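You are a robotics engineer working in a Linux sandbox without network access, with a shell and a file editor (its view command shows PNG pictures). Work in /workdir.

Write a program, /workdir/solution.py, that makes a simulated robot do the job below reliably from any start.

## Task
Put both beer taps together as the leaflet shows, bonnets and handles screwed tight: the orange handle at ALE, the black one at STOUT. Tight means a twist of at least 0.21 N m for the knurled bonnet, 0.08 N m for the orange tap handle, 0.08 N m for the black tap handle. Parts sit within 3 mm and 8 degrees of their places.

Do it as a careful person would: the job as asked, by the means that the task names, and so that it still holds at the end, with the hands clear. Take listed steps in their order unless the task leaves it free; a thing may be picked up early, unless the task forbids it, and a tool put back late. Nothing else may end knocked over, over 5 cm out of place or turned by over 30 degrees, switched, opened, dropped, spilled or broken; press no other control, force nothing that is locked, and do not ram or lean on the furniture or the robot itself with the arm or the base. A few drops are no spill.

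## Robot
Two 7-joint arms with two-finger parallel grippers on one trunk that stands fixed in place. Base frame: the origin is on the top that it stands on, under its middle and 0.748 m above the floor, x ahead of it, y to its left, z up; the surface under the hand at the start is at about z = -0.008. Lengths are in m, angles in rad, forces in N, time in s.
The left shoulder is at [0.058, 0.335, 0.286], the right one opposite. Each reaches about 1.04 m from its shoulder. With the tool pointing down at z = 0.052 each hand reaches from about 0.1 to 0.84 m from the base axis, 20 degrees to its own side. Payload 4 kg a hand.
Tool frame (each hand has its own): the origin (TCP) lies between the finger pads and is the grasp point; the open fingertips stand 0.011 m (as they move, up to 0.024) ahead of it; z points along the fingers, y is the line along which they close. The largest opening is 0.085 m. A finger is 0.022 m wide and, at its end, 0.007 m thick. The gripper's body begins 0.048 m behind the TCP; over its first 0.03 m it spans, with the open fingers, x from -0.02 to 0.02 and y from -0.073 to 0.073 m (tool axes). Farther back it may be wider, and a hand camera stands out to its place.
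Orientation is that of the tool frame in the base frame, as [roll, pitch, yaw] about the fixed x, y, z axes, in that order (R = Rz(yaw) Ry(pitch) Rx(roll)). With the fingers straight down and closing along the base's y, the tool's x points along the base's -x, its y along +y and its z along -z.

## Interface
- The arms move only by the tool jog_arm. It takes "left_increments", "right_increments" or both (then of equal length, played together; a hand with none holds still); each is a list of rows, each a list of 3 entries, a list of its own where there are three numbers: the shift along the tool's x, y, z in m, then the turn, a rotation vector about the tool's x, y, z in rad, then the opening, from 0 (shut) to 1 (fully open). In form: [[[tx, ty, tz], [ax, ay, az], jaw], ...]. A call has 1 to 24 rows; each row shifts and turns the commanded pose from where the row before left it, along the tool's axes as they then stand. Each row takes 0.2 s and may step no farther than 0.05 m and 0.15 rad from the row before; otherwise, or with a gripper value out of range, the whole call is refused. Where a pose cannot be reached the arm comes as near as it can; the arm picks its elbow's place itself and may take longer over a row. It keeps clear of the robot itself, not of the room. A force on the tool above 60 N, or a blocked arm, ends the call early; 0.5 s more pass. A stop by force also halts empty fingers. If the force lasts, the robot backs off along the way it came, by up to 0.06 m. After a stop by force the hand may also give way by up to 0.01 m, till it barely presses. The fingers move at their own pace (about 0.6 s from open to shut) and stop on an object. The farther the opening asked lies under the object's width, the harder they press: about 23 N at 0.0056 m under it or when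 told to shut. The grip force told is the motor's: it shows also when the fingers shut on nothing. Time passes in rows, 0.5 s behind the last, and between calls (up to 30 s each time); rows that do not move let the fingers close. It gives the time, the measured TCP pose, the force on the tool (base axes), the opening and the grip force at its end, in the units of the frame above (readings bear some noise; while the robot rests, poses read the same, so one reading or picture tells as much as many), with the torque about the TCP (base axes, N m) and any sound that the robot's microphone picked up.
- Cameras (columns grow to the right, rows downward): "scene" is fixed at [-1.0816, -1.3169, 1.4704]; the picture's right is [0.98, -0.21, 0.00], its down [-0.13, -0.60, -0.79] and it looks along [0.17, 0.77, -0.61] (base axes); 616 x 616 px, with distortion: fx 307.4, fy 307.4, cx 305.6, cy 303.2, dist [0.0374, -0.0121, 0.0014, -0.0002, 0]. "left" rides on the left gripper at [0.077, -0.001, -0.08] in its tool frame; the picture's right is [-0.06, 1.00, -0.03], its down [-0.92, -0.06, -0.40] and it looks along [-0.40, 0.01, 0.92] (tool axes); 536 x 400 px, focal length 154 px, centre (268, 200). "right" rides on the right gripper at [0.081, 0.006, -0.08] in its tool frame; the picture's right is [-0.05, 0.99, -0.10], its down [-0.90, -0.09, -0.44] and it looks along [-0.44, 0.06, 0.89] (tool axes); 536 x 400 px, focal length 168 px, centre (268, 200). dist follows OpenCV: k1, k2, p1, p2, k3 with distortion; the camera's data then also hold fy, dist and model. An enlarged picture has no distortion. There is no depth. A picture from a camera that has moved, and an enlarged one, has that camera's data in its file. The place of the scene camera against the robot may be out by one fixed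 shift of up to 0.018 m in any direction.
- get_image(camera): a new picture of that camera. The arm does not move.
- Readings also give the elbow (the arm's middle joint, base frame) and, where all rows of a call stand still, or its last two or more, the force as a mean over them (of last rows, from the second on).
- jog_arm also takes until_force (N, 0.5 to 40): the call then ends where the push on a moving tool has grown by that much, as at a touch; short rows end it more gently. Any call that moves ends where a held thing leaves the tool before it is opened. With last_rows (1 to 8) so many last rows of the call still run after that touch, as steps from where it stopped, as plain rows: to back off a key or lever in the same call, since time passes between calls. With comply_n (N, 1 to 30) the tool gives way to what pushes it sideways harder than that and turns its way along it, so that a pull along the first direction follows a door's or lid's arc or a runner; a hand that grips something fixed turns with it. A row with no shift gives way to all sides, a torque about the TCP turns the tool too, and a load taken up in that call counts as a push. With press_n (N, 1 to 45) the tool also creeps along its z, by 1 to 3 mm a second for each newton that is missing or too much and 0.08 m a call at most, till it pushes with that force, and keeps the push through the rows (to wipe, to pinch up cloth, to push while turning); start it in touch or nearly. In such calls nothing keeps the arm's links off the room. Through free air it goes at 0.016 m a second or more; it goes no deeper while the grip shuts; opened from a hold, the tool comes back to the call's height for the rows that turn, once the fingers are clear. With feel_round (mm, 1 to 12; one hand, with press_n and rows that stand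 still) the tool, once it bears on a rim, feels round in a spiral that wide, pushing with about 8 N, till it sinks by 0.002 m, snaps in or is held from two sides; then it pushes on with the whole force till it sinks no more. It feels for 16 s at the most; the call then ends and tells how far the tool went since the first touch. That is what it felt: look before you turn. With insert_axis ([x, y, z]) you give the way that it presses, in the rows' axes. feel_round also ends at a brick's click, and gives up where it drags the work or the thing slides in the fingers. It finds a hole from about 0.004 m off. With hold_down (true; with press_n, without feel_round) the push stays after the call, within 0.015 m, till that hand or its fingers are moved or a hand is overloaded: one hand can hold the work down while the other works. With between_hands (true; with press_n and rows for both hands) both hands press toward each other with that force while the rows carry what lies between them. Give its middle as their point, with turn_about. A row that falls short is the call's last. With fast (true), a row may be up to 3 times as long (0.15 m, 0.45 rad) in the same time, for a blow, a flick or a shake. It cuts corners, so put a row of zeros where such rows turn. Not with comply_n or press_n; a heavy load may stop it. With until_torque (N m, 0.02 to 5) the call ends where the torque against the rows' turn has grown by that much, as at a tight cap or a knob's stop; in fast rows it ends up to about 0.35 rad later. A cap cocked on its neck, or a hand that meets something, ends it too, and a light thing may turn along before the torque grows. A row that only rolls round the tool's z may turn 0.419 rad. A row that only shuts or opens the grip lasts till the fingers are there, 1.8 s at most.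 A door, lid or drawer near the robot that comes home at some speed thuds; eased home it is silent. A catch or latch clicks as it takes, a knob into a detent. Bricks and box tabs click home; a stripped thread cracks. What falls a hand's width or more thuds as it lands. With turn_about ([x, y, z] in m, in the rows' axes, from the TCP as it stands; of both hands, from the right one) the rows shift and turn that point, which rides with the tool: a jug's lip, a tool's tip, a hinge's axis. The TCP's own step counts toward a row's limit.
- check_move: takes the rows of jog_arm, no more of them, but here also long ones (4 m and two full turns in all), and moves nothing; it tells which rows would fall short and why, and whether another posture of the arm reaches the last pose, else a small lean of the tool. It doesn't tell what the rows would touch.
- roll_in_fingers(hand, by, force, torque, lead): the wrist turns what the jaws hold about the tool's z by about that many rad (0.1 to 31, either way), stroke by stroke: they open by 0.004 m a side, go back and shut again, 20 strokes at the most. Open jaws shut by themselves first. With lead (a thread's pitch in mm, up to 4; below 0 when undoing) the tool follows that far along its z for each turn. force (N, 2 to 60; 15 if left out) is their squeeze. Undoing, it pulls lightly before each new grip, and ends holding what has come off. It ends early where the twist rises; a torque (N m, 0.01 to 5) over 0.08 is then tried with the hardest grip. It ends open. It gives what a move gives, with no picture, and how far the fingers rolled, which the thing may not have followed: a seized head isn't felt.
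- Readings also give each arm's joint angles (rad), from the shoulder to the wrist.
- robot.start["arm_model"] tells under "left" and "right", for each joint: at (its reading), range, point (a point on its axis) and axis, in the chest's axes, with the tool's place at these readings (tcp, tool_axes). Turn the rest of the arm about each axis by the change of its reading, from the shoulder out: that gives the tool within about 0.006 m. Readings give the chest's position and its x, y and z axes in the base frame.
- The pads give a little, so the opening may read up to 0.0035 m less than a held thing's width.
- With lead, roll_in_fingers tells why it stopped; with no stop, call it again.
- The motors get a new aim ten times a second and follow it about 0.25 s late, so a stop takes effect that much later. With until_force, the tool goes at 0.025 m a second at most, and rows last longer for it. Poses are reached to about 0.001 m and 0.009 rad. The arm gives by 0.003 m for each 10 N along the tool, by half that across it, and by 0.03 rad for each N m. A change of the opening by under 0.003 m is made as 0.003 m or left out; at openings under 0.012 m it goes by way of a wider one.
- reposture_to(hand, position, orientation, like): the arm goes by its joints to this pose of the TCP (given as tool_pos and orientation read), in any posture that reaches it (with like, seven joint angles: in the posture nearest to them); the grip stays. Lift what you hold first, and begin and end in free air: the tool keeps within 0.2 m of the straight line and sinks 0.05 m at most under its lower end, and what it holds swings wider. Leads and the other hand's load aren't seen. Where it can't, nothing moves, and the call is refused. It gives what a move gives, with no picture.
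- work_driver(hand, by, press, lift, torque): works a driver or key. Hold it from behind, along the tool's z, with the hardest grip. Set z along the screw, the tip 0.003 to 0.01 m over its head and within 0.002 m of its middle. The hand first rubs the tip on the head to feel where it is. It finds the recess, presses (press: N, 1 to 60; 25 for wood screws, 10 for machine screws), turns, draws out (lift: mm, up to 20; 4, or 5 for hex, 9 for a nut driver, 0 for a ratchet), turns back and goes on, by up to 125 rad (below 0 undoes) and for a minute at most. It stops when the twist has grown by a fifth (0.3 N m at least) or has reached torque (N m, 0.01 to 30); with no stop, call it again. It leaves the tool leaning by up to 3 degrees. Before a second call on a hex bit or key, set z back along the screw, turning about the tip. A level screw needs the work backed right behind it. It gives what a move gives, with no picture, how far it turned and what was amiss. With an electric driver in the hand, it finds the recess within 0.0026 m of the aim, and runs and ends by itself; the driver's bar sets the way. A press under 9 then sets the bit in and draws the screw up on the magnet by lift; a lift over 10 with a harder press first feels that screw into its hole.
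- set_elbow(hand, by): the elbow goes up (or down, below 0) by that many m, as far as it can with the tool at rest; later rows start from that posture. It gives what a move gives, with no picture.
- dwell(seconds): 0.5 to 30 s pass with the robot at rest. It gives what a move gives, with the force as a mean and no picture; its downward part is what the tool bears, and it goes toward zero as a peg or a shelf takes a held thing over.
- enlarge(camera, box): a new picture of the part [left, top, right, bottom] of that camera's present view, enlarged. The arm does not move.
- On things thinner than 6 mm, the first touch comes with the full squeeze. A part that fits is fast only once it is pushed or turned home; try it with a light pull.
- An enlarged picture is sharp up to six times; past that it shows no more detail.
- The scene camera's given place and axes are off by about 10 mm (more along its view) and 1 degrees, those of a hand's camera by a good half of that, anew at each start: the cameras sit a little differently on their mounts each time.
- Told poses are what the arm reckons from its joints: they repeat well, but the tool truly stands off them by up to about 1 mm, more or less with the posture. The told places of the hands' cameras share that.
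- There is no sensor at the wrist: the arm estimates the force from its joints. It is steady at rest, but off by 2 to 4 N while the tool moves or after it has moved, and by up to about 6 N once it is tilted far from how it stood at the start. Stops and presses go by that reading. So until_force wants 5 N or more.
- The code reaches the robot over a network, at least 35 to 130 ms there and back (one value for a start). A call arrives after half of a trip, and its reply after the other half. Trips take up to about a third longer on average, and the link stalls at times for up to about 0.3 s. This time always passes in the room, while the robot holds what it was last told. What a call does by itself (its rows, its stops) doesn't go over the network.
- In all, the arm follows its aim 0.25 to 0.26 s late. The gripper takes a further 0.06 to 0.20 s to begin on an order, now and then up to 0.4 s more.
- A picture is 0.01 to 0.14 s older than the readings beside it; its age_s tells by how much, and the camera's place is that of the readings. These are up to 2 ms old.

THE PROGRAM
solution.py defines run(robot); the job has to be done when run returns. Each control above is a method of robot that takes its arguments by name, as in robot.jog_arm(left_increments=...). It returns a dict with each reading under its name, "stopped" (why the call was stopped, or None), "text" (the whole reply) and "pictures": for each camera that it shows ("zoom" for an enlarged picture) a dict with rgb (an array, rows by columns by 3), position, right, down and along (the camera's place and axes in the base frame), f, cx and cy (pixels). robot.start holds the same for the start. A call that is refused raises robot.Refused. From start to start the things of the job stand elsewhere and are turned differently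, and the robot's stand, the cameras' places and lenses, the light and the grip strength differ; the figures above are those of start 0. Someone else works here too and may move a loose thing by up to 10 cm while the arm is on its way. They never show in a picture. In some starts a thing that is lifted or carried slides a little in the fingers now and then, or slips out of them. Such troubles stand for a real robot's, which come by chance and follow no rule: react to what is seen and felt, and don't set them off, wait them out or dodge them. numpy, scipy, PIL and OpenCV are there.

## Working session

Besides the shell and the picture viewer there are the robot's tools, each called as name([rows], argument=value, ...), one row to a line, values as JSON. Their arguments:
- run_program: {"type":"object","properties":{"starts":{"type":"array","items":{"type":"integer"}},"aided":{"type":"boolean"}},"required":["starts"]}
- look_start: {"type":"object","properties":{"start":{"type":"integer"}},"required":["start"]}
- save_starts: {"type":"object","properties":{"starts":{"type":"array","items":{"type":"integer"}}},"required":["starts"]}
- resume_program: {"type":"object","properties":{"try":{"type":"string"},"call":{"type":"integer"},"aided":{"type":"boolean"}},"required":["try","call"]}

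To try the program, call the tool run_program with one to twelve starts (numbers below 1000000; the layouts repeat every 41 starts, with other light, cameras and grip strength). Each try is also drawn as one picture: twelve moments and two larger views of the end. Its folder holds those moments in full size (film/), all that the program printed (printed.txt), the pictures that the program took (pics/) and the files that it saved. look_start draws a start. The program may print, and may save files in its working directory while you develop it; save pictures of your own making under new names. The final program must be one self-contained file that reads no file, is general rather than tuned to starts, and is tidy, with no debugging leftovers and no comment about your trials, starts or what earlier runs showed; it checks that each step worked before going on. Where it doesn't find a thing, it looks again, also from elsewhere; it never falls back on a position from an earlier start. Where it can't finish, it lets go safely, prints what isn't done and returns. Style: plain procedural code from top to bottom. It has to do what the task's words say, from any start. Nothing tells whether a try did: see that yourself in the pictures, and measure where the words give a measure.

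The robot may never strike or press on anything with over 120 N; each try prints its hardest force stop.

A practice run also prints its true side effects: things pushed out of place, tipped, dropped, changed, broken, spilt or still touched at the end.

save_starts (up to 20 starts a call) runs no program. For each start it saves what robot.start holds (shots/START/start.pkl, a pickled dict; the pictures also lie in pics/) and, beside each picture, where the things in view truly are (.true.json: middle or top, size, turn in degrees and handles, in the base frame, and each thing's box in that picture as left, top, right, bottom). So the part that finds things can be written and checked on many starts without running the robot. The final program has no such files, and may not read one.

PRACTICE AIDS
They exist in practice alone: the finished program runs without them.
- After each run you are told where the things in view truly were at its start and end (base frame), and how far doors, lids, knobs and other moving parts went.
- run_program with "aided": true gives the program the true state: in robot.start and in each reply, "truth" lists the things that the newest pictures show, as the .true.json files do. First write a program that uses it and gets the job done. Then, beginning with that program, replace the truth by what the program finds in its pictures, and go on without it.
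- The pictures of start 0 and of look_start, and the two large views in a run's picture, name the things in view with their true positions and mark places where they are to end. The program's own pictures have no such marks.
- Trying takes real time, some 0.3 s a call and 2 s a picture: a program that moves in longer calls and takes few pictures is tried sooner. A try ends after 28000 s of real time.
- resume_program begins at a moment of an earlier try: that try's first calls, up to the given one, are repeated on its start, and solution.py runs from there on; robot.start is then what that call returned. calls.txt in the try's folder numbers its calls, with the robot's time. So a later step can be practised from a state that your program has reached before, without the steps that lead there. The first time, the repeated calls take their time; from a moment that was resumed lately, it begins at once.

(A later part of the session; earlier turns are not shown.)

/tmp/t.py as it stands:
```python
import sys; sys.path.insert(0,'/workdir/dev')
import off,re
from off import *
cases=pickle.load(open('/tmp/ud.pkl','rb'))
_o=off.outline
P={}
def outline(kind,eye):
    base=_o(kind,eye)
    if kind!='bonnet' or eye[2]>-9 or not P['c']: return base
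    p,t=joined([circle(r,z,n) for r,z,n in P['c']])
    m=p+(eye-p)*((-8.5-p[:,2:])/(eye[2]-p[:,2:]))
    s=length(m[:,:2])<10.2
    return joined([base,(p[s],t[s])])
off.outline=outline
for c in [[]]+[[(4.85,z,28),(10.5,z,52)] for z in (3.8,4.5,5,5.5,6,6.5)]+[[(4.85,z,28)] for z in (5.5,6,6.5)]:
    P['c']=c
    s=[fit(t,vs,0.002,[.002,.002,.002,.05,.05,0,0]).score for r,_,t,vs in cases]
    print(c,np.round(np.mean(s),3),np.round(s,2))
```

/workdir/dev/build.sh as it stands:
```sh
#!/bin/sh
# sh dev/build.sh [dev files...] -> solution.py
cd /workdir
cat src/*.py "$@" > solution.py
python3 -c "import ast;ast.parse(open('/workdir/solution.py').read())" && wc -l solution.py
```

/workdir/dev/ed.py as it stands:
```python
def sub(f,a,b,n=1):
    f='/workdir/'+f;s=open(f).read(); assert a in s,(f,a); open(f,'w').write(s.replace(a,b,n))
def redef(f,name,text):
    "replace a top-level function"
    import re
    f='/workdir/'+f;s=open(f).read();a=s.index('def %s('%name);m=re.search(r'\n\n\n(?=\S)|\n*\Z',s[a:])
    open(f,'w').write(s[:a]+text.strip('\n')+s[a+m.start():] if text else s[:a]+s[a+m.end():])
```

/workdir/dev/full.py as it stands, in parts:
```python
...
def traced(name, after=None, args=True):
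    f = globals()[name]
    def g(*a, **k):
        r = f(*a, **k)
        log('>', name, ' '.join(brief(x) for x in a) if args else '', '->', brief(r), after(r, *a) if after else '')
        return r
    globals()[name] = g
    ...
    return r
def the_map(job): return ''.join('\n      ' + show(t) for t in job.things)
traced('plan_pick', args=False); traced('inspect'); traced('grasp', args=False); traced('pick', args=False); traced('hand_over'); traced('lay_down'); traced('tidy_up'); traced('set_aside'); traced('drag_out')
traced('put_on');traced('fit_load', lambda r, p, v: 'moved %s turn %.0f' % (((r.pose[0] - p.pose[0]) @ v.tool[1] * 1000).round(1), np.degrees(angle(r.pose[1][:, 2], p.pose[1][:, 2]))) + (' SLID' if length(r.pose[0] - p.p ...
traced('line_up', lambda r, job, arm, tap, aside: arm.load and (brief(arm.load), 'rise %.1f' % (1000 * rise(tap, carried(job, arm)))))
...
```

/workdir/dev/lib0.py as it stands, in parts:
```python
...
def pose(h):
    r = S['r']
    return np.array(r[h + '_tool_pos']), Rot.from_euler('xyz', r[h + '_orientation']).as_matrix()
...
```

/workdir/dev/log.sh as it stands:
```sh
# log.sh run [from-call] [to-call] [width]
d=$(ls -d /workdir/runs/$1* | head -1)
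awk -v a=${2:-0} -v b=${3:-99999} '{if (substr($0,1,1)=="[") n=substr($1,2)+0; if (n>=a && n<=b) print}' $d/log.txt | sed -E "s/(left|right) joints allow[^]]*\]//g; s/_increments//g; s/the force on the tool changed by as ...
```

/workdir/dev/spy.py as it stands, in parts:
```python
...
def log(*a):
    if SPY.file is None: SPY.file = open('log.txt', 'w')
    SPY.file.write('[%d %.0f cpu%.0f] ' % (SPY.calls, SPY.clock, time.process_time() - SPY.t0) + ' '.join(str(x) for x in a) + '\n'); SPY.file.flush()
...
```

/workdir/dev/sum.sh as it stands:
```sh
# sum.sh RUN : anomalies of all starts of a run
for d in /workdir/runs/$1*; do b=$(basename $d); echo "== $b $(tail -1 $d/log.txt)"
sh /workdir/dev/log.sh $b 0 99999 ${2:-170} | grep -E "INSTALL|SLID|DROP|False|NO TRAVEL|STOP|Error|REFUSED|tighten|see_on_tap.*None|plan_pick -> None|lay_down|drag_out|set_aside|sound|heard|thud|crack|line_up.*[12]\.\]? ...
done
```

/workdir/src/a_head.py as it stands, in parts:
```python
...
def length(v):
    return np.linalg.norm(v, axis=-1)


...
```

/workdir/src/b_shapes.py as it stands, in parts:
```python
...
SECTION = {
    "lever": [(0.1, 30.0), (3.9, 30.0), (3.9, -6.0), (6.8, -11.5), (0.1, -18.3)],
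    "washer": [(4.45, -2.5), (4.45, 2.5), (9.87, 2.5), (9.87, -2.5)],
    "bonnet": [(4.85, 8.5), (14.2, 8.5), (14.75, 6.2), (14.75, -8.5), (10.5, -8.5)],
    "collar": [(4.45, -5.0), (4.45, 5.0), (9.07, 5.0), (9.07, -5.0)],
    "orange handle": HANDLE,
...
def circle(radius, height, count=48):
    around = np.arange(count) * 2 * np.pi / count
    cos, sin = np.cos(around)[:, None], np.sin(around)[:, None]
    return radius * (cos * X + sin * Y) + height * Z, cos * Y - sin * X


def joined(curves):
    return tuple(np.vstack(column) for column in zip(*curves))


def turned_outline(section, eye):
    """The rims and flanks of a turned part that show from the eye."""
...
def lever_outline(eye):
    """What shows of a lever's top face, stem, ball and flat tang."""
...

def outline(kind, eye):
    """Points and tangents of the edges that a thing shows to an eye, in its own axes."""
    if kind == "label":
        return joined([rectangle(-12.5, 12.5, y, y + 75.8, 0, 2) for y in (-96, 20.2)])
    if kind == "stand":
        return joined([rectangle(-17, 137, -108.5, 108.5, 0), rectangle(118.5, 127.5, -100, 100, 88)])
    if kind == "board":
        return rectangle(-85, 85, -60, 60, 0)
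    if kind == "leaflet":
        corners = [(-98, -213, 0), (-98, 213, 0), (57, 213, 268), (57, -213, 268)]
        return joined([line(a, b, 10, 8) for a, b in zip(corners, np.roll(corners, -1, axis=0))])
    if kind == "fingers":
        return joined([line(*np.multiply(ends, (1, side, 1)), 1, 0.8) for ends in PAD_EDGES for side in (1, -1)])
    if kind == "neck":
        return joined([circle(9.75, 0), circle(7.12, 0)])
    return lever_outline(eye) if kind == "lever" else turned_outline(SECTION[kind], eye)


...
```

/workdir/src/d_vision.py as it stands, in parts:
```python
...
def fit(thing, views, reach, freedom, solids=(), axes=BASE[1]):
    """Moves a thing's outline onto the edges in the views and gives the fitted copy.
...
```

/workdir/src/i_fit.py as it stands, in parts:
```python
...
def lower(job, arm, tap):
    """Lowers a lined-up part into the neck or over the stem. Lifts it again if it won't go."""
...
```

```bash
cd /workdir/dev && python3 - <<'EOF'
s=open('/tmp/t.py').read()
s=s[:s.index('for c in [[]]')]+'''
for c in ([],[(4.85,4.8,36)]):
  for ri in (10.2,10.35,10.5,10.7):
    P['c']=c;SECTION['bonnet'][-1]=(ri,-8.5)
    s=[fit(t,vs,0.002,[.002,.002,.002,.05,.05,0,0]).score for r,_,t,vs in cases]
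    print(c,ri,np.round(np.mean(s),3),np.round(s,2))
'''
exec(s)
EOF
```

```text
[] 10.2 0.406 [0.38 0.4  0.45 0.47 0.37 0.44 0.4  0.46 0.37 0.33 0.4  0.39 0.4  0.43 0.37 0.41 0.43]
[] 10.35 0.41 [0.4  0.4  0.45 0.47 0.38 0.46 0.41 0.44 0.36 0.35 0.42 0.41 0.41 0.42 0.37 0.4  0.42]
[] 10.5 0.435 [0.43 0.42 0.47 0.48 0.39 0.48 0.43 0.48 0.39 0.39 0.46 0.43 0.44 0.46 0.36 0.42 0.48]
[] 10.7 0.478 [0.47 0.46 0.52 0.53 0.42 0.53 0.45 0.54 0.43 0.44 0.52 0.47 0.48 0.51 0.35 0.48 0.51]
[(4.85, 4.8, 36)] 10.2 0.471 [0.48 0.49 0.51 0.49 0.47 0.45 0.48 0.46 0.45 0.45 0.4  0.49 0.5  0.52 0.42 0.5  0.43]
[(4.85, 4.8, 36)] 10.35 0.469 [0.5  0.49 0.51 0.5  0.46 0.47 0.46 0.46 0.45 0.44 0.42 0.48 0.49 0.51 0.42 0.5  0.44]
[(4.85, 4.8, 36)] 10.5 0.485 [0.51 0.5  0.52 0.51 0.47 0.5  0.47 0.51 0.46 0.46 0.46 0.49 0.5  0.5  0.41 0.5  0.49]
[(4.85, 4.8, 36)] 10.7 0.525 [0.54 0.54 0.56 0.55 0.49 0.55 0.5  0.56 0.48 0.5  0.52 0.53 0.54 0.57 0.42 0.55 0.52]
```

```bash
cd /workdir/dev && python3 - <<'EOF'
s=open('/tmp/t.py').read()
s=s[:s.index('for c in [[]]')]+'''
for c in ([],[(4.85,4.8,36)],[(4.85,5.2,36)],[(4.85,5.0,36),(11,5,52)]):
  for ri in (10.85,11.0,11.15):
    P['c']=c;SECTION['bonnet'][-1]=(ri,-8.5)
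    s=[fit(t,vs,0.002,[.002,.002,.002,.05,.05,0,0]).score for r,_,t,vs in cases]
    print(c,ri,np.round(np.mean(s),3),np.round(s,2))
'''
exec(s)
EOF
```

```text
[] 10.85 0.52 [0.5  0.52 0.54 0.58 0.46 0.6  0.48 0.58 0.47 0.48 0.57 0.51 0.52 0.57 0.35 0.52 0.57]
[] 11.0 0.558 [0.52 0.57 0.59 0.6  0.51 0.64 0.53 0.6  0.53 0.53 0.59 0.55 0.56 0.61 0.35 0.58 0.62]
[] 11.15 0.561 [0.51 0.57 0.59 0.62 0.54 0.65 0.56 0.61 0.54 0.52 0.58 0.56 0.55 0.58 0.34 0.59 0.63]
[(4.85, 4.8, 36)] 10.85 0.562 [0.57 0.58 0.59 0.59 0.53 0.61 0.52 0.59 0.52 0.55 0.57 0.57 0.58 0.61 0.41 0.59 0.58]
[(4.85, 4.8, 36)] 11.0 0.597 [0.59 0.63 0.63 0.61 0.57 0.64 0.58 0.61 0.57 0.6  0.59 0.61 0.62 0.66 0.39 0.64 0.61]
[(4.85, 4.8, 36)] 11.15 0.598 [0.57 0.62 0.63 0.62 0.59 0.65 0.61 0.62 0.59 0.58 0.58 0.61 0.6  0.63 0.38 0.65 0.62]
[(4.85, 5.2, 36)] 10.85 0.56 [0.57 0.58 0.59 0.58 0.52 0.6  0.54 0.57 0.53 0.56 0.57 0.57 0.58 0.63 0.41 0.59 0.55]
[(4.85, 5.2, 36)] 11.0 0.589 [0.57 0.62 0.62 0.6  0.57 0.63 0.59 0.6  0.57 0.59 0.59 0.6  0.61 0.65 0.39 0.64 0.59]
[(4.85, 5.2, 36)] 11.15 0.585 [0.55 0.61 0.62 0.61 0.58 0.63 0.61 0.6  0.58 0.55 0.58 0.6  0.59 0.62 0.38 0.63 0.61]
[(4.85, 5.0, 36), (11, 5, 52)] 10.85 0.553 [0.56 0.59 0.6  0.55 0.53 0.56 0.54 0.55 0.5  0.55 0.56 0.58 0.6  0.64 0.38 0.58 0.53]
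[(4.85, 5.0, 36), (11, 5, 52)] 11.0 0.583 [0.57 0.62 0.63 0.57 0.57 0.59 0.59 0.57 0.54 0.58 0.58 0.61 0.63 0.66 0.42 0.63 0.56]
[(4.85, 5.0, 36), (11, 5, 52)] 11.15 0.583 [0.54 0.61 0.63 0.57 0.58 0.61 0.61 0.57 0.56 0.55 0.57 0.61 0.62 0.63 0.47 0.62 0.56]
```

```bash
cd /workdir/dev && cat > /tmp/e.py <<'EOF'
import sys; sys.path.insert(0,'/workdir/dev')
from ed import *
sub('src/b_shapes.py','(10.5, -8.5)','(11.05, -8.5)')
sub('src/b_shapes.py','''def outline(kind, eye):''','''def bonnet_outline(eye):
    """A bonnet's outside, and what shows of its bore through its open end."""
    points, tangents = circle(4.85, 4.8, 36)
    at_rim = points + (eye - points) * (-8.5 - 4.8) / min(eye[2] - 4.8, -1e-6)
    shows = length(at_rim[:, :2]) < 10.6
    return joined([turned_outline(SECTION["bonnet"], eye), (points[shows], tangents[shows])])


def outline(kind, eye):''')
sub('src/b_shapes.py','''    return lever_outline(eye) if kind == "lever" else turned_outline(SECTION[kind], eye)''','''    if kind == "lever":
        return lever_outline(eye)
    if kind == "bonnet":
        return bonnet_outline(eye)
    return turned_outline(SECTION[kind], eye)''')
sub('dev/full.py',"def the_map(job)","""_fit_about = fit_about
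def fit_about(thing, step, *how):
    r = _fit_about(thing, step, *how)
    if sys._getframe(1).f_code.co_name == 'see_mouth':
        log('   fit line_up', r.kind, 'moved', ((r.pose[0] - thing.pose[0]) @ how[0][0].tool[1] * 1000).round(1), 'score %.2f seen %.2f' % (r.score, r.seen), 'WEAK' * int(r.score < 0.33))
    return r
def the_map(job)""")
sub('dev/sum.sh','INSTALL|SLID','INSTALL|WEAK|lower.*False|SLID')
sub('dev/full.py',"traced('put_on');","traced('put_on');traced('lower');")
EOF
python3 /tmp/e.py; cd ..; sh dev/build.sh dev/spy.py dev/full.py
```

```text
2067 solution.py
```

run_program(starts=[12,13,17,18,21,22,23,24,25,26,27,28])

```text
start 12: the program ran to its end; ended at 1287 s after 629 calls; force stops 0; side effects: none; picture: runs/040_start12/film.png
truly, at the start (base frame, m): tap lever middle [0.304, 0.372, 0.029], turned 83.0 degrees; bearing washer middle [0.246, 0.388, 0.021], turned 67.0 degrees; brass collar middle [0.264, 0.016, 0.003], turned 149.0 degrees; tap lever middle [0.43, -0.187, 0.029], turned 82.0 degrees; bearing washer middle [0.373, -0.169, 0.021], turned 81.0 degrees; brass collar middle [0.405, -0.113, -0.002], turned 35.0 degrees; knurled bonnet middle [0.208, 0.168, 0.001], turned 53.0 degrees; orange tap handle middle [0.425, -0.362, 0.013], turned -141.0 degrees; knurled bonnet middle [0.23, -0.198, 0.001], turned 83.0 degrees; black tap handle middle [0.275, 0.204, 0.004], turned -43.0 degrees; tap leaflet middle [0.612, 0.132, 0.116], turned -79.0 degrees; drying board middle [0.394, -0.227, 0.008], turned -98.0 degrees; drying board middle [0.269, 0.331, 0.008], turned -97.0 degrees
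truly, at the end (base frame, m): brass collar middle [0.301, -0.01, 0.095], turned 106.0 degrees; tap lever middle [0.287, 0.103, 0.085], turned 93.0 degrees; bearing washer middle [0.287, 0.103, 0.084], turned 112.0 degrees; knurled bonnet middle [0.301, -0.01, 0.082], turned 151.0 degrees; orange tap handle middle [0.287, 0.103, 0.153], turned -18.0 degrees; knurled bonnet middle [0.287, 0.103, 0.082], turned -152.0 degrees; black tap handle middle [0.301, -0.01, 0.153], turned -29.0 degrees; drying board middle [0.269, 0.331, 0.008], turned -97.0 degrees; tap leaflet middle [0.612, 0.132, 0.116], turned -79.0 degrees
ALE is put together.
STOUT is put together.

start 13: the program ran to its end; ended at 1193 s after 621 calls; force stops 0; side effects: none; picture: runs/040_start13/film.png
truly, at the start (base frame, m): tap lever middle [0.308, 0.244, 0.026], turned 97.0 degrees; bearing washer middle [0.251, 0.247, 0.018], turned 108.0 degrees; brass collar middle [0.219, 0.127, -0.004], turned -20.0 degrees; tap lever middle [0.41, -0.205, 0.026], turned 100.0 degrees; bearing washer middle [0.353, -0.205, 0.018], turned -93.0 degrees; brass collar middle [0.228, -0.303, -0.004], turned 123.0 degrees; knurled bonnet middle [0.333, 0.15, 0.016], turned 33.0 degrees; orange tap handle middle [0.437, -0.388, 0.002], turned -57.0 degrees; knurled bonnet middle [0.344, -0.311, 0.016], turned 71.0 degrees; black tap handle middle [0.423, 0.107, 0.002], turned 26.0 degrees; drying board middle [0.389, -0.252, 0.005], turned -80.0 degrees; tap leaflet middle [0.618, -0.063, 0.128], turned -84.0 degrees; drying board middle [0.285, 0.199, 0.005], turned -83.0 degrees
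truly, at the end (base frame, m): brass collar middle [0.307, 0.01, 0.088], turned -36.0 degrees; tap lever middle [0.307, 0.01, 0.079], turned 93.0 degrees; bearing washer middle [0.307, 0.01, 0.078], turned -69.0 degrees; brass collar middle [0.319, -0.098, 0.088], turned 140.0 degrees; knurled bonnet middle [0.319, -0.098, 0.076], turned -77.0 degrees; orange tap handle middle [0.307, 0.01, 0.143], turned 110.0 degrees; knurled bonnet middle [0.306, 0.01, 0.076], turned 53.0 degrees; black tap handle middle [0.319, -0.098, 0.143], turned 57.0 degrees; drying board middle [0.389, -0.252, 0.005], turned -80.0 degrees; tap leaflet middle [0.618, -0.063, 0.128], turned -84.0 degrees
ALE is put together.
STOUT is put together.

start 17: the program ran to its end; ended at 1224 s after 658 calls; force stops 0; side effects: none; picture: runs/040_start17/film.png
truly, at the start (base frame, m): tap lever middle [0.358, 0.362, 0.036], turned 76.0 degrees; bearing washer middle [0.298, 0.389, 0.027], turned -113.0 degrees; brass collar middle [0.301, 0.244, 0.021], turned 73.0 degrees; tap lever middle [0.306, -0.174, 0.036], turned 86.0 degrees; bearing washer middle [0.243, -0.159, 0.027], turned 88.0 degrees; brass collar middle [0.372, -0.287, 0.002], turned -163.0 degrees; knurled bonnet middle [0.177, 0.254, 0.006], turned 22.0 degrees; orange tap handle middle [0.294, -0.351, 0.009], turned -84.0 degrees; knurled bonnet middle [0.175, -0.214, 0.006], turned 55.0 degrees; black tap handle middle [0.386, 0.239, 0.019], turned -64.0 degrees; tap leaflet middle [0.572, -0.106, 0.121], turned -77.0 degrees; drying board middle [0.315, 0.324, 0.013], turned -104.0 degrees; drying board middle [0.271, -0.22, 0.013], turned -94.0 degrees
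truly, at the end (base frame, m): brass collar middle [0.275, -0.044, 0.107], turned 40.0 degrees; tap lever middle [0.278, 0.079, 0.097], turned 85.0 degrees; bearing washer middle [0.278, 0.08, 0.095], turned 119.0 degrees; brass collar middle [0.278, 0.079, 0.107], turned -95.0 degrees; knurled bonnet middle [0.275, -0.044, 0.093], turned -53.0 degrees; orange tap handle middle [0.278, 0.079, 0.169], turned -40.0 degrees; knurled bonnet middle [0.278, 0.079, 0.093], turned 129.0 degrees; black tap handle middle [0.275, -0.044, 0.169], turned -149.0 degrees; drying board middle [0.271, -0.22, 0.013], turned -94.0 degrees; tap leaflet middle [0.572, -0.106, 0.121], turned -77.0 degrees
ALE is put together.
STOUT is put together.

start 18: the program ran to its end; ended at 1238 s after 602 calls; force stops 0; side effects: none; picture: runs/040_start18/film.png
truly, at the start (base frame, m): tap lever middle [0.343, 0.298, 0.032], turned 92.0 degrees; bearing washer middle [0.285, 0.306, 0.024], turned -79.0 degrees; brass collar middle [0.445, 0.207, 0.001], turned 110.0 degrees; tap lever middle [0.277, -0.237, 0.032], turned -84.0 degrees; brass collar middle [0.205, -0.066, 0.001], turned 118.0 degrees; knurled bonnet middle [0.225, 0.336, 0.004], turned -50.0 degrees; orange tap handle middle [0.46, -0.085, 0.008], turned -138.0 degrees; knurled bonnet middle [0.336, -0.088, 0.009], turned 147.0 degrees; black tap handle middle [0.427, 0.224, 0.008], turned 170.0 degrees; tap leaflet middle [0.618, 0.162, 0.134], turned -88.0 degrees; drying board middle [0.316, 0.254, 0.011], turned -88.0 degrees; drying board middle [0.248, -0.28, 0.011], turned -90.0 degrees
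truly, at the end (base frame, m): brass collar middle [0.327, -0.04, 0.096], turned 152.0 degrees; tap lever middle [0.327, -0.039, 0.087], turned -91.0 degrees; bearing washer middle [0.322, 0.072, 0.085], turned 90.0 degrees; brass collar middle [0.322, 0.072, 0.096], turned 151.0 degrees; knurled bonnet middle [0.327, -0.039, 0.083], turned -48.0 degrees; orange tap handle middle [0.322, 0.072, 0.152], turned -46.0 degrees; knurled bonnet middle [0.322, 0.072, 0.083], turned -110.0 degrees; black tap handle middle [0.327, -0.039, 0.152], turned -159.0 degrees; drying board middle [0.248, -0.28, 0.011], turned -90.0 degrees
ALE is put together.
STOUT is put together.

start 21: the program ran to its end; ended at 1108 s after 797 calls; force stops 0; side effects: none; picture: runs/040_start21/film.png
truly, at the start (base frame, m): tap lever middle [0.321, 0.253, 0.034], turned 120.0 degrees; bearing washer middle [0.267, 0.233, 0.026], turned 136.0 degrees; tap lever middle [0.244, -0.259, 0.034], turned 92.0 degrees; bearing washer middle [0.187, -0.252, 0.026], turned 101.0 degrees; brass collar middle [0.383, -0.252, 0.003], turned -135.0 degrees; knurled bonnet middle [0.186, 0.137, 0.007], turned 35.0 degrees; orange tap handle middle [0.23, -0.36, 0.027], turned 108.0 degrees; knurled bonnet middle [0.212, -0.188, 0.007], turned -122.0 degrees; black tap handle middle [0.47, 0.12, 0.01], turned -16.0 degrees; tap leaflet middle [0.539, -0.174, 0.139], turned -89.0 degrees; drying board middle [0.317, 0.202, 0.013], turned -60.0 degrees; drying board middle [0.218, -0.303, 0.013], turned -88.0 degrees
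truly, at the end (base frame, m): brass collar middle [0.144, -0.029, 0.003], turned 153.0 degrees; tap lever middle [0.268, -0.004, 0.088], turned 90.0 degrees; bearing washer middle [0.187, -0.252, 0.026], turned 101.0 degrees; brass collar middle [0.383, -0.252, 0.003], turned -135.0 degrees; knurled bonnet middle [0.186, 0.137, 0.007], turned 35.0 degrees; orange tap handle middle [0.047, 0.171, 0.01], turned -112.0 degrees; knurled bonnet middle [0.212, -0.188, 0.007], turned -122.0 degrees; black tap handle middle [0.062, -0.166, 0.01], turned -69.0 degrees; drying board middle [0.317, 0.202, 0.013], turned -60.0 degrees
RuntimeError: too many attempts

start 22: the program ran to its end; ended at 1005 s after 469 calls; force stops 0; side effects: none; picture: runs/040_start22/film.png
truly, at the start (base frame, m): tap lever middle [0.354, -0.301, 0.031], turned -77.0 degrees; bearing washer middle [0.417, -0.297, 0.022], turned 103.0 degrees; brass collar middle [0.273, -0.017, 0.003], turned 130.0 degrees; tap lever middle [0.216, 0.237, 0.031], turned -64.0 degrees; bearing washer middle [0.275, 0.259, 0.022], turned -64.0 degrees; brass collar middle [0.208, -0.242, -0.002], turned -79.0 degrees; knurled bonnet middle [0.397, -0.256, 0.02], turned 64.0 degrees; orange tap handle middle [0.378, -0.444, 0.005], turned -87.0 degrees; knurled bonnet middle [0.213, -0.193, 0.002], turned 99.0 degrees; black tap handle middle [0.41, 0.13, 0.005], turned 168.0 degrees; drying board middle [0.373, -0.249, 0.008], turned 103.0 degrees; tap leaflet middle [0.625, 0.121, 0.136], turned -99.0 degrees; drying board middle [0.22, 0.293, 0.008], turned 120.0 degrees
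truly, at the end (base frame, m): tap lever middle [0.317, 0.069, 0.09], turned -92.0 degrees; brass collar middle [0.34, -0.027, 0.003], turned 130.0 degrees; tap lever middle [0.313, -0.051, 0.09], turned -93.0 degrees; brass collar middle [0.317, 0.069, 0.1], turned -51.0 degrees; knurled bonnet middle [0.316, 0.069, 0.086], turned -95.0 degrees; orange tap handle middle [0.378, -0.444, 0.005], turned -87.0 degrees; knurled bonnet middle [0.313, -0.051, 0.086], turned -82.0 degrees; black tap handle middle [0.41, 0.13, 0.005], turned 168.0 degrees; tap leaflet middle [0.625, 0.121, 0.136], turned -99.0 degrees; drying board middle [0.373, -0.249, 0.008], turned 103.0 degrees; drying board middle [0.22, 0.293, 0.008], turned 120.0 degrees
RuntimeError: too many attempts

start 23: the program ran to its end; ended at 1108 s after 578 calls; force stops 0; side effects: none; picture: runs/040_start23/film.png
truly, at the start (base frame, m): tap lever middle [0.392, 0.207, 0.028], turned 98.0 degrees; bearing washer middle [0.331, 0.209, 0.019], turned -68.0 degrees; brass collar middle [0.214, -0.078, -0.004], turned -1.0 degrees; tap lever middle [0.408, -0.29, 0.028], turned 82.0 degrees; bearing washer middle [0.349, -0.271, 0.019], turned 95.0 degrees; brass collar middle [0.215, -0.261, -0.004], turned -150.0 degrees; knurled bonnet middle [0.312, 0.139, 0.017], turned 52.0 degrees; orange tap handle middle [0.357, -0.395, 0.02], turned -40.0 degrees; knurled bonnet middle [0.297, -0.215, -0.001], turned -38.0 degrees; black tap handle middle [0.488, 0.128, 0.003], turned -5.0 degrees; drying board middle [0.368, 0.157, 0.006], turned -82.0 degrees; drying board middle [0.372, -0.331, 0.006], turned -98.0 degrees; tap leaflet middle [0.637, -0.08, 0.119], turned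 -107.0 degrees
truly, at the end (base frame, m): brass collar middle [0.331, -0.018, 0.096], turned 11.0 degrees; tap lever middle [0.331, -0.018, 0.086], turned 79.0 degrees; bearing washer middle [0.317, -0.135, 0.084], turned 124.0 degrees; brass collar middle [0.316, -0.135, 0.096], turned -127.0 degrees; knurled bonnet middle [0.33, -0.018, 0.082], turned -116.0 degrees; orange tap handle middle [0.331, -0.018, 0.155], turned -107.0 degrees; knurled bonnet middle [0.316, -0.135, 0.082], turned -167.0 degrees; black tap handle middle [0.316, -0.135, 0.155], turned 37.0 degrees; drying board middle [0.372, -0.331, 0.006], turned -98.0 degrees
ALE is put together.
STOUT is put together.

start 24: the program ran to its end; ended at 1186 s after 619 calls; force stops 0; side effects: none; picture: runs/040_start24/film.png
truly, at the start (base frame, m): tap lever middle [0.385, -0.175, 0.032], turned 92.0 degrees; bearing washer middle [0.329, -0.168, 0.024], turned -71.0 degrees; brass collar middle [0.356, 0.068, 0.003], turned -16.0 degrees; tap lever middle [0.258, 0.224, 0.032], turned 88.0 degrees; brass collar middle [0.173, -0.126, 0.003], turned -166.0 degrees; knurled bonnet middle [0.379, -0.279, 0.023], turned -52.0 degrees; orange tap handle middle [0.44, -0.237, 0.009], turned 8.0 degrees; knurled bonnet middle [0.184, -0.225, 0.006], turned -64.0 degrees; black tap handle middle [0.304, 0.13, 0.009], turned 146.0 degrees; tap leaflet middle [0.501, 0.11, 0.121], turned -93.0 degrees; drying board middle [0.358, -0.218, 0.012], turned -88.0 degrees; drying board middle [0.229, 0.183, 0.012], turned -92.0 degrees
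truly, at the end (base frame, m): tap lever middle [0.269, 0.036, 0.085], turned 90.0 degrees; bearing washer middle [0.269, 0.035, 0.083], turned -55.0 degrees; brass collar middle [0.276, -0.071, 0.094], turned 6.0 degrees; brass collar middle [0.269, 0.036, 0.094], turned -172.0 degrees; knurled bonnet middle [0.269, 0.036, 0.081], turned 112.0 degrees; orange tap handle middle [0.269, 0.036, 0.148], turned -118.0 degrees; knurled bonnet middle [0.276, -0.071, 0.081], turned 76.0 degrees; black tap handle middle [0.276, -0.071, 0.148], turned -164.0 degrees; drying board middle [0.358, -0.218, 0.012], turned -88.0 degrees
ALE is put together.
STOUT is put together.

start 25: the program ran to its end; ended at 1121 s after 590 calls; force stops 0; side effects: none; picture: runs/040_start25/film.png
truly, at the start (base frame, m): tap lever middle [0.337, 0.415, 0.027], turned 102.0 degrees; bearing washer middle [0.276, 0.412, 0.019], turned 118.0 degrees; brass collar middle [0.223, 0.024, -0.005], turned -6.0 degrees; tap lever middle [0.369, -0.126, 0.027], turned 89.0 degrees; bearing washer middle [0.309, -0.115, 0.019], turned 99.0 degrees; brass collar middle [0.438, -0.234, -0.005], turned 131.0 degrees; knurled bonnet middle [0.226, 0.227, -0.001], turned 105.0 degrees; orange tap handle middle [0.328, -0.311, 0.002], turned -56.0 degrees; knurled bonnet middle [0.216, -0.144, -0.001], turned 79.0 degrees; black tap handle middle [0.359, 0.236, 0.002], turned 27.0 degrees; drying board middle [0.317, 0.365, 0.005], turned -78.0 degrees; drying board middle [0.338, -0.171, 0.005], turned -91.0 degrees; tap leaflet middle [0.612, 0.15, 0.127], turned -69.0 degrees
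truly, at the end (base frame, m): brass collar middle [0.333, 0.025, 0.094], turned -25.0 degrees; tap lever middle [0.331, 0.141, 0.084], turned 87.0 degrees; bearing washer middle [0.331, 0.141, 0.083], turned 119.0 degrees; brass collar middle [0.331, 0.141, 0.094], turned -179.0 degrees; knurled bonnet middle [0.333, 0.025, 0.08], turned 7.0 degrees; orange tap handle middle [0.331, 0.141, 0.152], turned 159.0 degrees; knurled bonnet middle [0.331, 0.141, 0.08], turned 51.0 degrees; black tap handle middle [0.333, 0.025, 0.152], turned 82.0 degrees; drying board middle [0.338, -0.17, 0.005], turned -91.0 degrees
ALE is put together.
STOUT is put together.

start 26: the program ran to its end; ended at 1170 s after 582 calls; force stops 0; side effects: none; picture: runs/040_start26/film.png
truly, at the start (base frame, m): tap lever middle [0.306, 0.35, 0.03], turned 91.0 degrees; bearing washer middle [0.247, 0.358, 0.022], turned 107.0 degrees; brass collar middle [0.416, 0.022, -0.001], turned -41.0 degrees; tap lever middle [0.325, -0.104, 0.03], turned 123.0 degrees; bearing washer middle [0.271, -0.127, 0.022], turned -64.0 degrees; brass collar middle [0.387, -0.234, -0.001], turned 28.0 degrees; knurled bonnet middle [0.201, 0.318, 0.002], turned 180.0 degrees; orange tap handle middle [0.478, -0.105, 0.006], turned 46.0 degrees; knurled bonnet middle [0.22, -0.164, 0.002], turned 37.0 degrees; black tap handle middle [0.38, 0.273, 0.006], turned 118.0 degrees; tap leaflet middle [0.603, 0.084, 0.133], turned -82.0 degrees; drying board middle [0.325, -0.156, 0.009], turned -57.0 degrees; drying board middle [0.278, 0.305, 0.009], turned -89.0 degrees
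truly, at the end (base frame, m): brass collar middle [0.285, 0.005, 0.094], turned -40.0 degrees; tap lever middle [0.282, 0.116, 0.085], turned 87.0 degrees; bearing washer middle [0.283, 0.116, 0.083], turned -32.0 degrees; brass collar middle [0.283, 0.116, 0.094], turned 91.0 degrees; knurled bonnet middle [0.285, 0.005, 0.081], turned -28.0 degrees; orange tap handle middle [0.282, 0.117, 0.151], turned 80.0 degrees; knurled bonnet middle [0.282, 0.116, 0.081], turned 154.0 degrees; black tap handle middle [0.285, 0.005, 0.151], turned 115.0 degrees; drying board middle [0.325, -0.156, 0.009], turned -57.0 degrees
ALE is put together.
STOUT is put together.

start 27: the program ran to its end; ended at 1263 s after 638 calls; force stops 0; side effects: none; picture: runs/040_start27/film.png
truly, at the start (base frame, m): tap lever middle [0.263, 0.421, 0.027], turned 109.0 degrees; bearing washer middle [0.205, 0.411, 0.019], turned 89.0 degrees; brass collar middle [0.378, 0.283, -0.004], turned 162.0 degrees; tap lever middle [0.287, -0.158, 0.027], turned -79.0 degrees; bearing washer middle [0.228, -0.154, 0.019], turned 88.0 degrees; brass collar middle [0.432, -0.118, -0.004], turned 97.0 degrees; knurled bonnet middle [0.173, 0.338, -0.001], turned -160.0 degrees; orange tap handle middle [0.383, -0.18, 0.003], turned -38.0 degrees; knurled bonnet middle [0.166, -0.162, -0.001], turned -45.0 degrees; black tap handle middle [0.342, 0.252, 0.003], turned -86.0 degrees; tap leaflet middle [0.609, 0.036, 0.114], turned -73.0 degrees; drying board middle [0.263, -0.204, 0.006], turned -84.0 degrees; drying board middle [0.25, 0.37, 0.006], turned -71.0 degrees
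truly, at the end (base frame, m): brass collar middle [0.298, 0.02, 0.092], turned 135.0 degrees; tap lever middle [0.291, 0.133, 0.083], turned -90.0 degrees; bearing washer middle [0.292, 0.132, 0.081], turned 153.0 degrees; brass collar middle [0.292, 0.132, 0.092], turned 129.0 degrees; knurled bonnet middle [0.298, 0.02, 0.079], turned 58.0 degrees; orange tap handle middle [0.291, 0.133, 0.149], turned -27.0 degrees; knurled bonnet middle [0.291, 0.133, 0.079], turned -89.0 degrees; black tap handle middle [0.298, 0.02, 0.149], turned 135.0 degrees; drying board middle [0.263, -0.205, 0.006], turned -84.0 degrees
ALE is put together.
STOUT is put together.

start 28: the program ran to its end; ended at 1246 s after 587 calls; force stops 0; side effects: none; picture: runs/040_start28/film.png
truly, at the start (base frame, m): tap lever middle [0.37, 0.343, 0.039], turned 87.0 degrees; bearing washer middle [0.307, 0.357, 0.03], turned -80.0 degrees; brass collar middle [0.199, 0.091, 0.005], turned -28.0 degrees; tap lever middle [0.35, -0.104, 0.039], turned -89.0 degrees; bearing washer middle [0.287, -0.096, 0.03], turned 99.0 degrees; brass collar middle [0.379, -0.107, 0.024], turned 42.0 degrees; knurled bonnet middle [0.231, 0.339, 0.009], turned 163.0 degrees; orange tap handle middle [0.244, -0.303, 0.012], turned 65.0 degrees; knurled bonnet middle [0.175, -0.164, 0.009], turned -130.0 degrees; black tap handle middle [0.381, 0.279, 0.031], turned 103.0 degrees; drying board middle [0.336, 0.297, 0.016], turned -93.0 degrees; tap leaflet middle [0.601, -0.069, 0.125], turned -109.0 degrees; drying board middle [0.321, -0.153, 0.016], turned -88.0 degrees
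truly, at the end (base frame, m): brass collar middle [0.311, 0.126, 0.109], turned -35.0 degrees; tap lever middle [0.312, 0.126, 0.099], turned -99.0 degrees; bearing washer middle [0.311, 0.126, 0.097], turned 145.0 degrees; brass collar middle [0.301, 0.005, 0.109], turned 48.0 degrees; knurled bonnet middle [0.301, 0.004, 0.095], turned 127.0 degrees; orange tap handle middle [0.312, 0.126, 0.17], turned -63.0 degrees; knurled bonnet middle [0.311, 0.126, 0.095], turned -107.0 degrees; black tap handle middle [0.301, 0.004, 0.17], turned -168.0 degrees; drying board middle [0.321, -0.153, 0.016], turned -87.0 degrees; tap leaflet middle [0.601, -0.069, 0.125], turned -109.0 degrees
ALE is put together.
STOUT is put together.
```

```bash
cd /workdir && sh dev/sum.sh 040 150 | cut -c1-220 | head -150
```

```text
== 040_start12 [629 1287 cpu88] CHECKPOINT 629 end
  #INSTALL STOUT
[451 820] > lower right STOUT -> False 
  #INSTALL ALE
[502 898] > lower left ALE -> False 
[505 900] fit line_up lever moved [-1.2 0.9 0.1] score 0.29 seen 0.38 WEAK
 [.24 .2 .08 .17 .28 .25 .16 .1 .1 .23 .26] grip 23 [.15 .08 -.01 .22 .23 .18 .14 .07 .14 .31 .23 .24 .17] grip 23 [.19 .17] grip 23 [.14 .19] grip 23
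== 040_start13 [621 1193 cpu77] CHECKPOINT 621 end
  #INSTALL STOUT
[359 586] > STOP twist start_thread stopped in row 4 (left hand): the torque grew by the amount asked
 [.15 .06 .02 .25 .18 .19 .06 -.05 .25 .32 .25 .23 .02] grip 29 [.1 .25 .19 .09 .0 .2 .34 .18 .15 .11 .16 .24 .31] grip 28 [.2 .32] grip 29 [.14 .08 .18] grip 29
== 040_start17 [658 1224 cpu88] CHECKPOINT 658 end
  #INSTALL STOUT
[305 500] > grasp -> False 
[320 510] > NO TRAVEL <genexpr> right [0.0681 0.1166 0.2383] [0.2242 0.2999 0.2383] [ 0. 0. -1.]
[322 510] > NO TRAVEL <genexpr> right [0.0681 0.1166 0.2383] [0.2489 0.2975 0.2383] [ 0. 0. -1.]
[334 518] > inspect right <bonnet p [177.3 254.1 6.4] z [ 0. -0. 1.] score 0.71 seen 3.0> -> False 
[353 543] > line_up right STOUT [0. 0. 0.] -> False (<bonnet p [ 0.6 0.5 18.8] z [-0.004 0.004 -1. ] score 0.70 seen 1.0>, rise -31.0)
[353 543] > NO TRAVEL lay_down right [0.2244 0.3343 0.0813] [0.06 0.165 0.0653] [ 0. 0. -1.]
[353 543] > NO TRAVEL lay_down right [0.2244 0.3343 0.0813] [0.1186 0.1597 0.0653] [ 0. 0. -1.]
[355 543] > NO TRAVEL lay_down right [0.2244 0.3343 0.0813] [0.1693 0.2041 0.0653] [ 0. 0. -1.]
[358 543] > NO TRAVEL lay_down right [0.2244 0.3343 0.0813] [0.1696 0.2047 0.0653] [ 0. 0. -1.]
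[364 558] > lay_down right -> None 
[422 636] > STOP twist start_thread stopped in row 7 (right hand): the torque grew by the amount asked
  #INSTALL ALE
[518 857] > fit_load -> <orange handle p [ 308.4 -349.6 60.9] z [ 0.985 0.17 -0.004] score 0.61 seen 1.0> moved [1.6 0.2 3.1] turn 3 SLID
 [.32 .17 .17 .49] grip 40 [.47 .38] grip 41 [.16 .25] grip 40 [.22 .32] grip 41
== 040_start18 [602 1238 cpu76] CHECKPOINT 602 end
  #INSTALL ALE
[509 888] > STOP twist start_thread stopped in row 7 (left hand): the torque grew by the amount asked
 [.33 .22 .11 .07 .19 .32] grip 27 [.09 .31 .21 .12 .24 .25 .18 .12 .0 .27] grip 27 [.19 .15] grip 27 [.15 .18] grip 27
== 040_start21 [797 1107 cpu383] CHECKPOINT 797 end
  #INSTALL ALE
[126 194] > STOP travel travel stopped in row 5 (left hand): the held thing left the tool
[126 194] > line_up left ALE [0. 0. 0.] -> False (<lever p [-0.9 0. 27.8] z [ 0.003 -0.001 -1. ] score 0.71 seen 0.8>, rise 32.8)
[138 205] > see_on_tap left ALE lever -> None None
  #INSTALL STOUT
[220 311] . {right: 15} p [0.2845, -0.0869, 0.2355] F [0.5, 1.0, -0.8] M [-0.15, 0.05, 0.0] gap 0.0 24.7 el1 | heard: thud, thud stopped in row 9 (rig
[220 311] > STOP travel travel stopped in row 9 (right hand): the held thing left the tool
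[220 311] > line_up right STOUT [0. 0. 0.] -> False (<lever p [ 0.5 -0. 27.7] z [-0.001 -0. -1. ] score 0.62 seen 0.8>, rise 121.5)
[232 322] > see_on_tap right STOUT lever -> None None
[250 333] > plan_pick -> None 
[274 369] > inspect right <lever p [ 250.3 -372.9 23.4] z [-0.999 -0.03 0.035] score 0.44 seen 1.1> -> False 
[274 369] > plan_pick -> None 
[335 468] > STOP move pick stopped in row 8 (left hand): the held thing left the tool
[348 478] > NO TRAVEL <genexpr> left [ 0.2508 -0.3967 0.2541] [ 0.0733 -0.2163 0.1578] [ 0.087 -0.3796 -0.9211]
[354 482] > set_aside [1] -> False 
[370 522] > fit_load -> <black handle p [469.4 120.9 63.7] z [-0.958 0.285 0.012] score 0.51 seen 0.9> moved [-2.3 0.1 -2.6] turn 0 SLID
[376 537] > lay_down left -> None 
[413 575] > set_aside [1] -> True 
[413 575] > plan_pick -> None 
[476 690] > lay_down right -> None 
[491 703] > NO TRAVEL <genexpr> right [-0.0179 0.1599 0.2318] [0.2089 0.1833 0.1992] [ 0. 0. -1.]
[492 705] > NO TRAVEL <genexpr> right [-0.0177 0.1598 0.2317] [0.2332 0.1769 0.2318] [ 0. 0. -1.]
[492 705] > NO TRAVEL <genexpr> right [-0.0177 0.1598 0.2317] [0.1116 0.1555 0.2568] [-0.0002 -0.3894 -0.9211]
[492 705] > NO TRAVEL <genexpr> right [-0.0177 0.1598 0.2317] [0.1828 0.2435 0.2318] [ 0. 0. -1.]
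[519 736] > set_aside [1] -> True 
[544 768] > inspect right <lever p [ 53.7 -268.5 13.8] z [0.89 0.445 0.097] score 0.39 seen 0.9> -> False 
[573 811] > inspect left <lever p [193.5 -10.4 7.6] z [-0.106 0.989 0.105] score 0.34 seen 2.2> -> False 
[615 852] > plan_pick -> None 
[655 906] > plan_pick -> None 
[726 1022] > inspect right <lever p [ 67.5 159.2 25. ] z [-0.881 0.375 0.289] score 0.35 seen 6.1> -> False 
[752 1064] > inspect right <lever p [ 51.4 -253.8 23.7] z [0.787 0.615 0.05 ] score 0.37 seen 1.0> -> False 
[753 1076] > NO TRAVEL <genexpr> right [-0.0826 -0.3836 0.1753] [0.3961 0.0451 0.3333] [ 0. 0. -1.]
[753 1076] > NO TRAVEL <genexpr> right [-0.0826 -0.3836 0.1753] [ 0.3784 -0.0323 0.3333] [ 0. 0. -1.]
[753 1076] > NO TRAVEL <genexpr> right [-0.0826 -0.3836 0.1753] [ 0.3773 -0.0088 0.3252] [ 0. 0. -1.]
[753 1076] > NO TRAVEL <genexpr> right [-0.0826 -0.3836 0.1753] [ 0.3961 -0.0364 0.3252] [ 0. 0. -1.]
[753 1076] > NO TRAVEL <genexpr> right [-0.0826 -0.3836 0.1753] [ 0.4368 -0.0255 0.3252] [ 0. 0. -1.]
[753 1076] > NO TRAVEL <genexpr> right [-0.0826 -0.3836 0.1753] [0.418 0.0617 0.4033] [ 0. 0. -1.]
[753 1076] > NO TRAVEL <genexpr> right [-0.0826 -0.3836 0.1753] [ 0.391 -0.0569 0.4033] [ 0. 0. -1.]
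[753 1076] > NO TRAVEL <genexpr> right [-0.0826 -0.3836 0.1753] [ 0.4444 -0.0255 0.3938] [ 0. 0. -1.]
[753 1076] > NO TRAVEL <genexpr> right [-0.0826 -0.3836 0.1753] [ 0.3484 -0.0375 0.3938] [ 0. 0. -1.]
[753 1076] > NO TRAVEL <genexpr> right [-0.0826 -0.3836 0.1753] [ 0.3961 -0.0503 0.3938] [ 0. 0. -1.]
[753 1076] > NO TRAVEL <genexpr> right [-0.0826 -0.3836 0.1753] [0.32 0.0051 0.482 ] [ 0. 0. -1.]
[753 1076] > NO TRAVEL <genexpr> right [-0.0826 -0.3836 0.1753] [ 0.3245 -0.0761 0.482 ] [ 0. 0. -1.]
[753 1076] > NO TRAVEL <genexpr> right [-0.0826 -0.3836 0.1753] [ 0.3784 -0.1456 0.482 ] [ 0. 0. -1.]
[753 1076] > NO TRAVEL <genexpr> right [-0.0826 -0.3836 0.1753] [ 0.391 -0.1701 0.482 ] [ 0. 0. -1.]
[753 1076] > NO TRAVEL <genexpr> right [-0.0826 -0.3836 0.1753] [ 0.3233 -0.0863 0.482 ] [ 0. 0. -1.]
[756 1076] > NO TRAVEL <genexpr> right [-0.0826 -0.3836 0.1753] [ 0.2505 -0.2986 0.3333] [ 0. 0. -1.]
[765 1083] > NO TRAVEL <genexpr> right [ 0.3121 -0.38 0.3333] [ 0.4581 -0.3128 0.3252] [ 0. 0. -1.]
[774 1087] > NO TRAVEL park right [ 0.4456 -0.3697 0.3252] [ 0.33 -0.22 0.39] [ 0. 0. -1.]
[775 1087] REFUSED reposture_to {hand: right, position: [0.31, -0.33, 0.7], like: [0.0, -0.402, 0.0, 1.075, -0.0, 1.683, -0.0], orientation: [3.142, -
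[797 1107] > plan_pick -> None 
RuntimeError: too many attempts

== 040_start22 [469 1005 cpu1777] CHECKPOINT 469 end
  #INSTALL STOUT
[326 551] > STOP twist start_thread stopped in row 7 (left hand): the torque grew by the amount asked
  #INSTALL STOUT
[390 701] > grasp -> False 
[419 736] > inspect right <collar p [273.3 -17.4 2. ] z [0. 0. 1.] score 0.73 seen 6.2> -> False 
[419 736] > plan_pick -> None 
[425 754] > plan_pick -> None 
[425 754] > drag_out <collar p [339.7 -26.6 2.3] z [-0. 0. 1.] score 0.77 seen 1.4> 2 -> False 
[425 754] > plan_pick -> None 
[425 754] > set_aside [1] -> False 
[425 754] > plan_pick -> None 
[431 792] > plan_pick -> None 
[431 792] > drag_out <collar p [339.8 -26.6 2.3] z [-0. 0. 1.] score 0.77 seen 1.4> 3 -> False 
[431 792] > plan_pick -> None 
[431 792] > set_aside [1] -> False 
[431 792] > plan_pick -> None 
[438 829] > plan_pick -> None 
[438 829] > drag_out <collar p [339.7 -26.7 2.5] z [0. 0. 1.] score 0.77 seen 1.4> 4 -> False 
[438 829] > plan_pick -> None 
[438 829] > set_aside [1] -> False 
[438 829] > plan_pick -> None 
[444 864] > plan_pick -> None 
[444 864] > drag_out <collar p [339.6 -26.7 2.6] z [0. 0. 1.] score 0.77 seen 1.4> 5 -> False 
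[444 864] > plan_pick -> None 
[444 864] > set_aside [1] -> False 
[444 864] > plan_pick -> None 
[451 900] > plan_pick -> None 
[451 900] > drag_out <collar p [339.5 -26.8 2.7] z [-0. 0. 1.] score 0.77 seen 1.4> 6 -> False 
[451 900] > plan_pick -> None 
[451 900] > set_aside [1] -> False 
[451 900] > plan_pick -> None 
[457 934] > plan_pick -> None 
[457 934] > drag_out <collar p [339.6 -26.8 2.6] z [-0. -0. 1.] score 0.77 seen 1.4> 7 -> False 
[457 934] > plan_pick -> None 
[457 934] > set_aside [1] -> False 
[457 934] > plan_pick -> None 
[463 970] > plan_pick -> None 
[463 970] > drag_out <collar p [339.4 -27. 2.5] z [ 0. -0. 1.] score 0.77 seen 1.4> 8 -> False 
[463 970] > plan_pick -> None 
[463 970] > set_aside [1] -> False 
[463 970] > plan_pick -> None 
[469 1005] > plan_pick -> None 
[469 1005] > drag_out <collar p [339.5 -26.9 2.4] z [0. 0. 1.] score 0.77 seen 1.4> 9 -> False 
[469 1005] > plan_pick -> None 
[469 1005] > set_aside [1] -> False 
[469 1005] > plan_pick -> None 
RuntimeError: too many attempts
 [.15 .01 .26 .33] grip 29 [.31 .23 .17 .1 .16 .42] grip 28
== 040_start23 [578 1108 cpu74] CHECKPOINT 578 end
  #INSTALL ALE
[488 823] > STOP twist start_thread stopped in row 5 (left hand): the torque grew by the amount asked
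 [.31 .17 .29] grip 34 [.39 .37] grip 34 [.12 .24] grip 34 [.2 .22] grip 34
== 040_start24 [619 1186 cpu86] CHECKPOINT 619 end
  #INSTALL STOUT
[335 555] > STOP twist start_thread stopped in row 4 (left hand): the torque grew by the amount asked
 [.21 .14 .11 .08 .11 .11 .16 .07 .0 .1 .29 .21 .05 .1 .03 .32] grip 24 [.13 .25 .18 .12 .08 .12 .23 .19 .05 .06 -.02 .26 .17] grip 24 [.1 .0 .03 .15 .1 .21] grip 23 [.12 .13 .08 .08 .23] grip 24
== 040_start25 [590 1121 cpu71] CHECKPOINT 590 end
  #INSTALL ALE
[473 778] > fit_load -> <orange handle p [330.9 143.7 203. ] z [ 0.034 -0.035 0.999] score 0.58 seen 0.9> moved [ 3. -0.7 -0. ] turn 3 SLID
[473 778] fit line_up lever moved [ 2.4 -0.5 -0. ] score 0.30 seen 0.31 WEAK
 [.4 .14 .24 .11 .04 .25 .26] grip 28 [.36 .19 .16 .06 .16 .29] grip 28 [.14 .2] grip 29 [.17 .2] grip 29
== 040_start26 [582 1170 cpu70] CHECKPOINT 582 end
  #INSTALL ALE
[460 826] > lower left ALE -> False 
```

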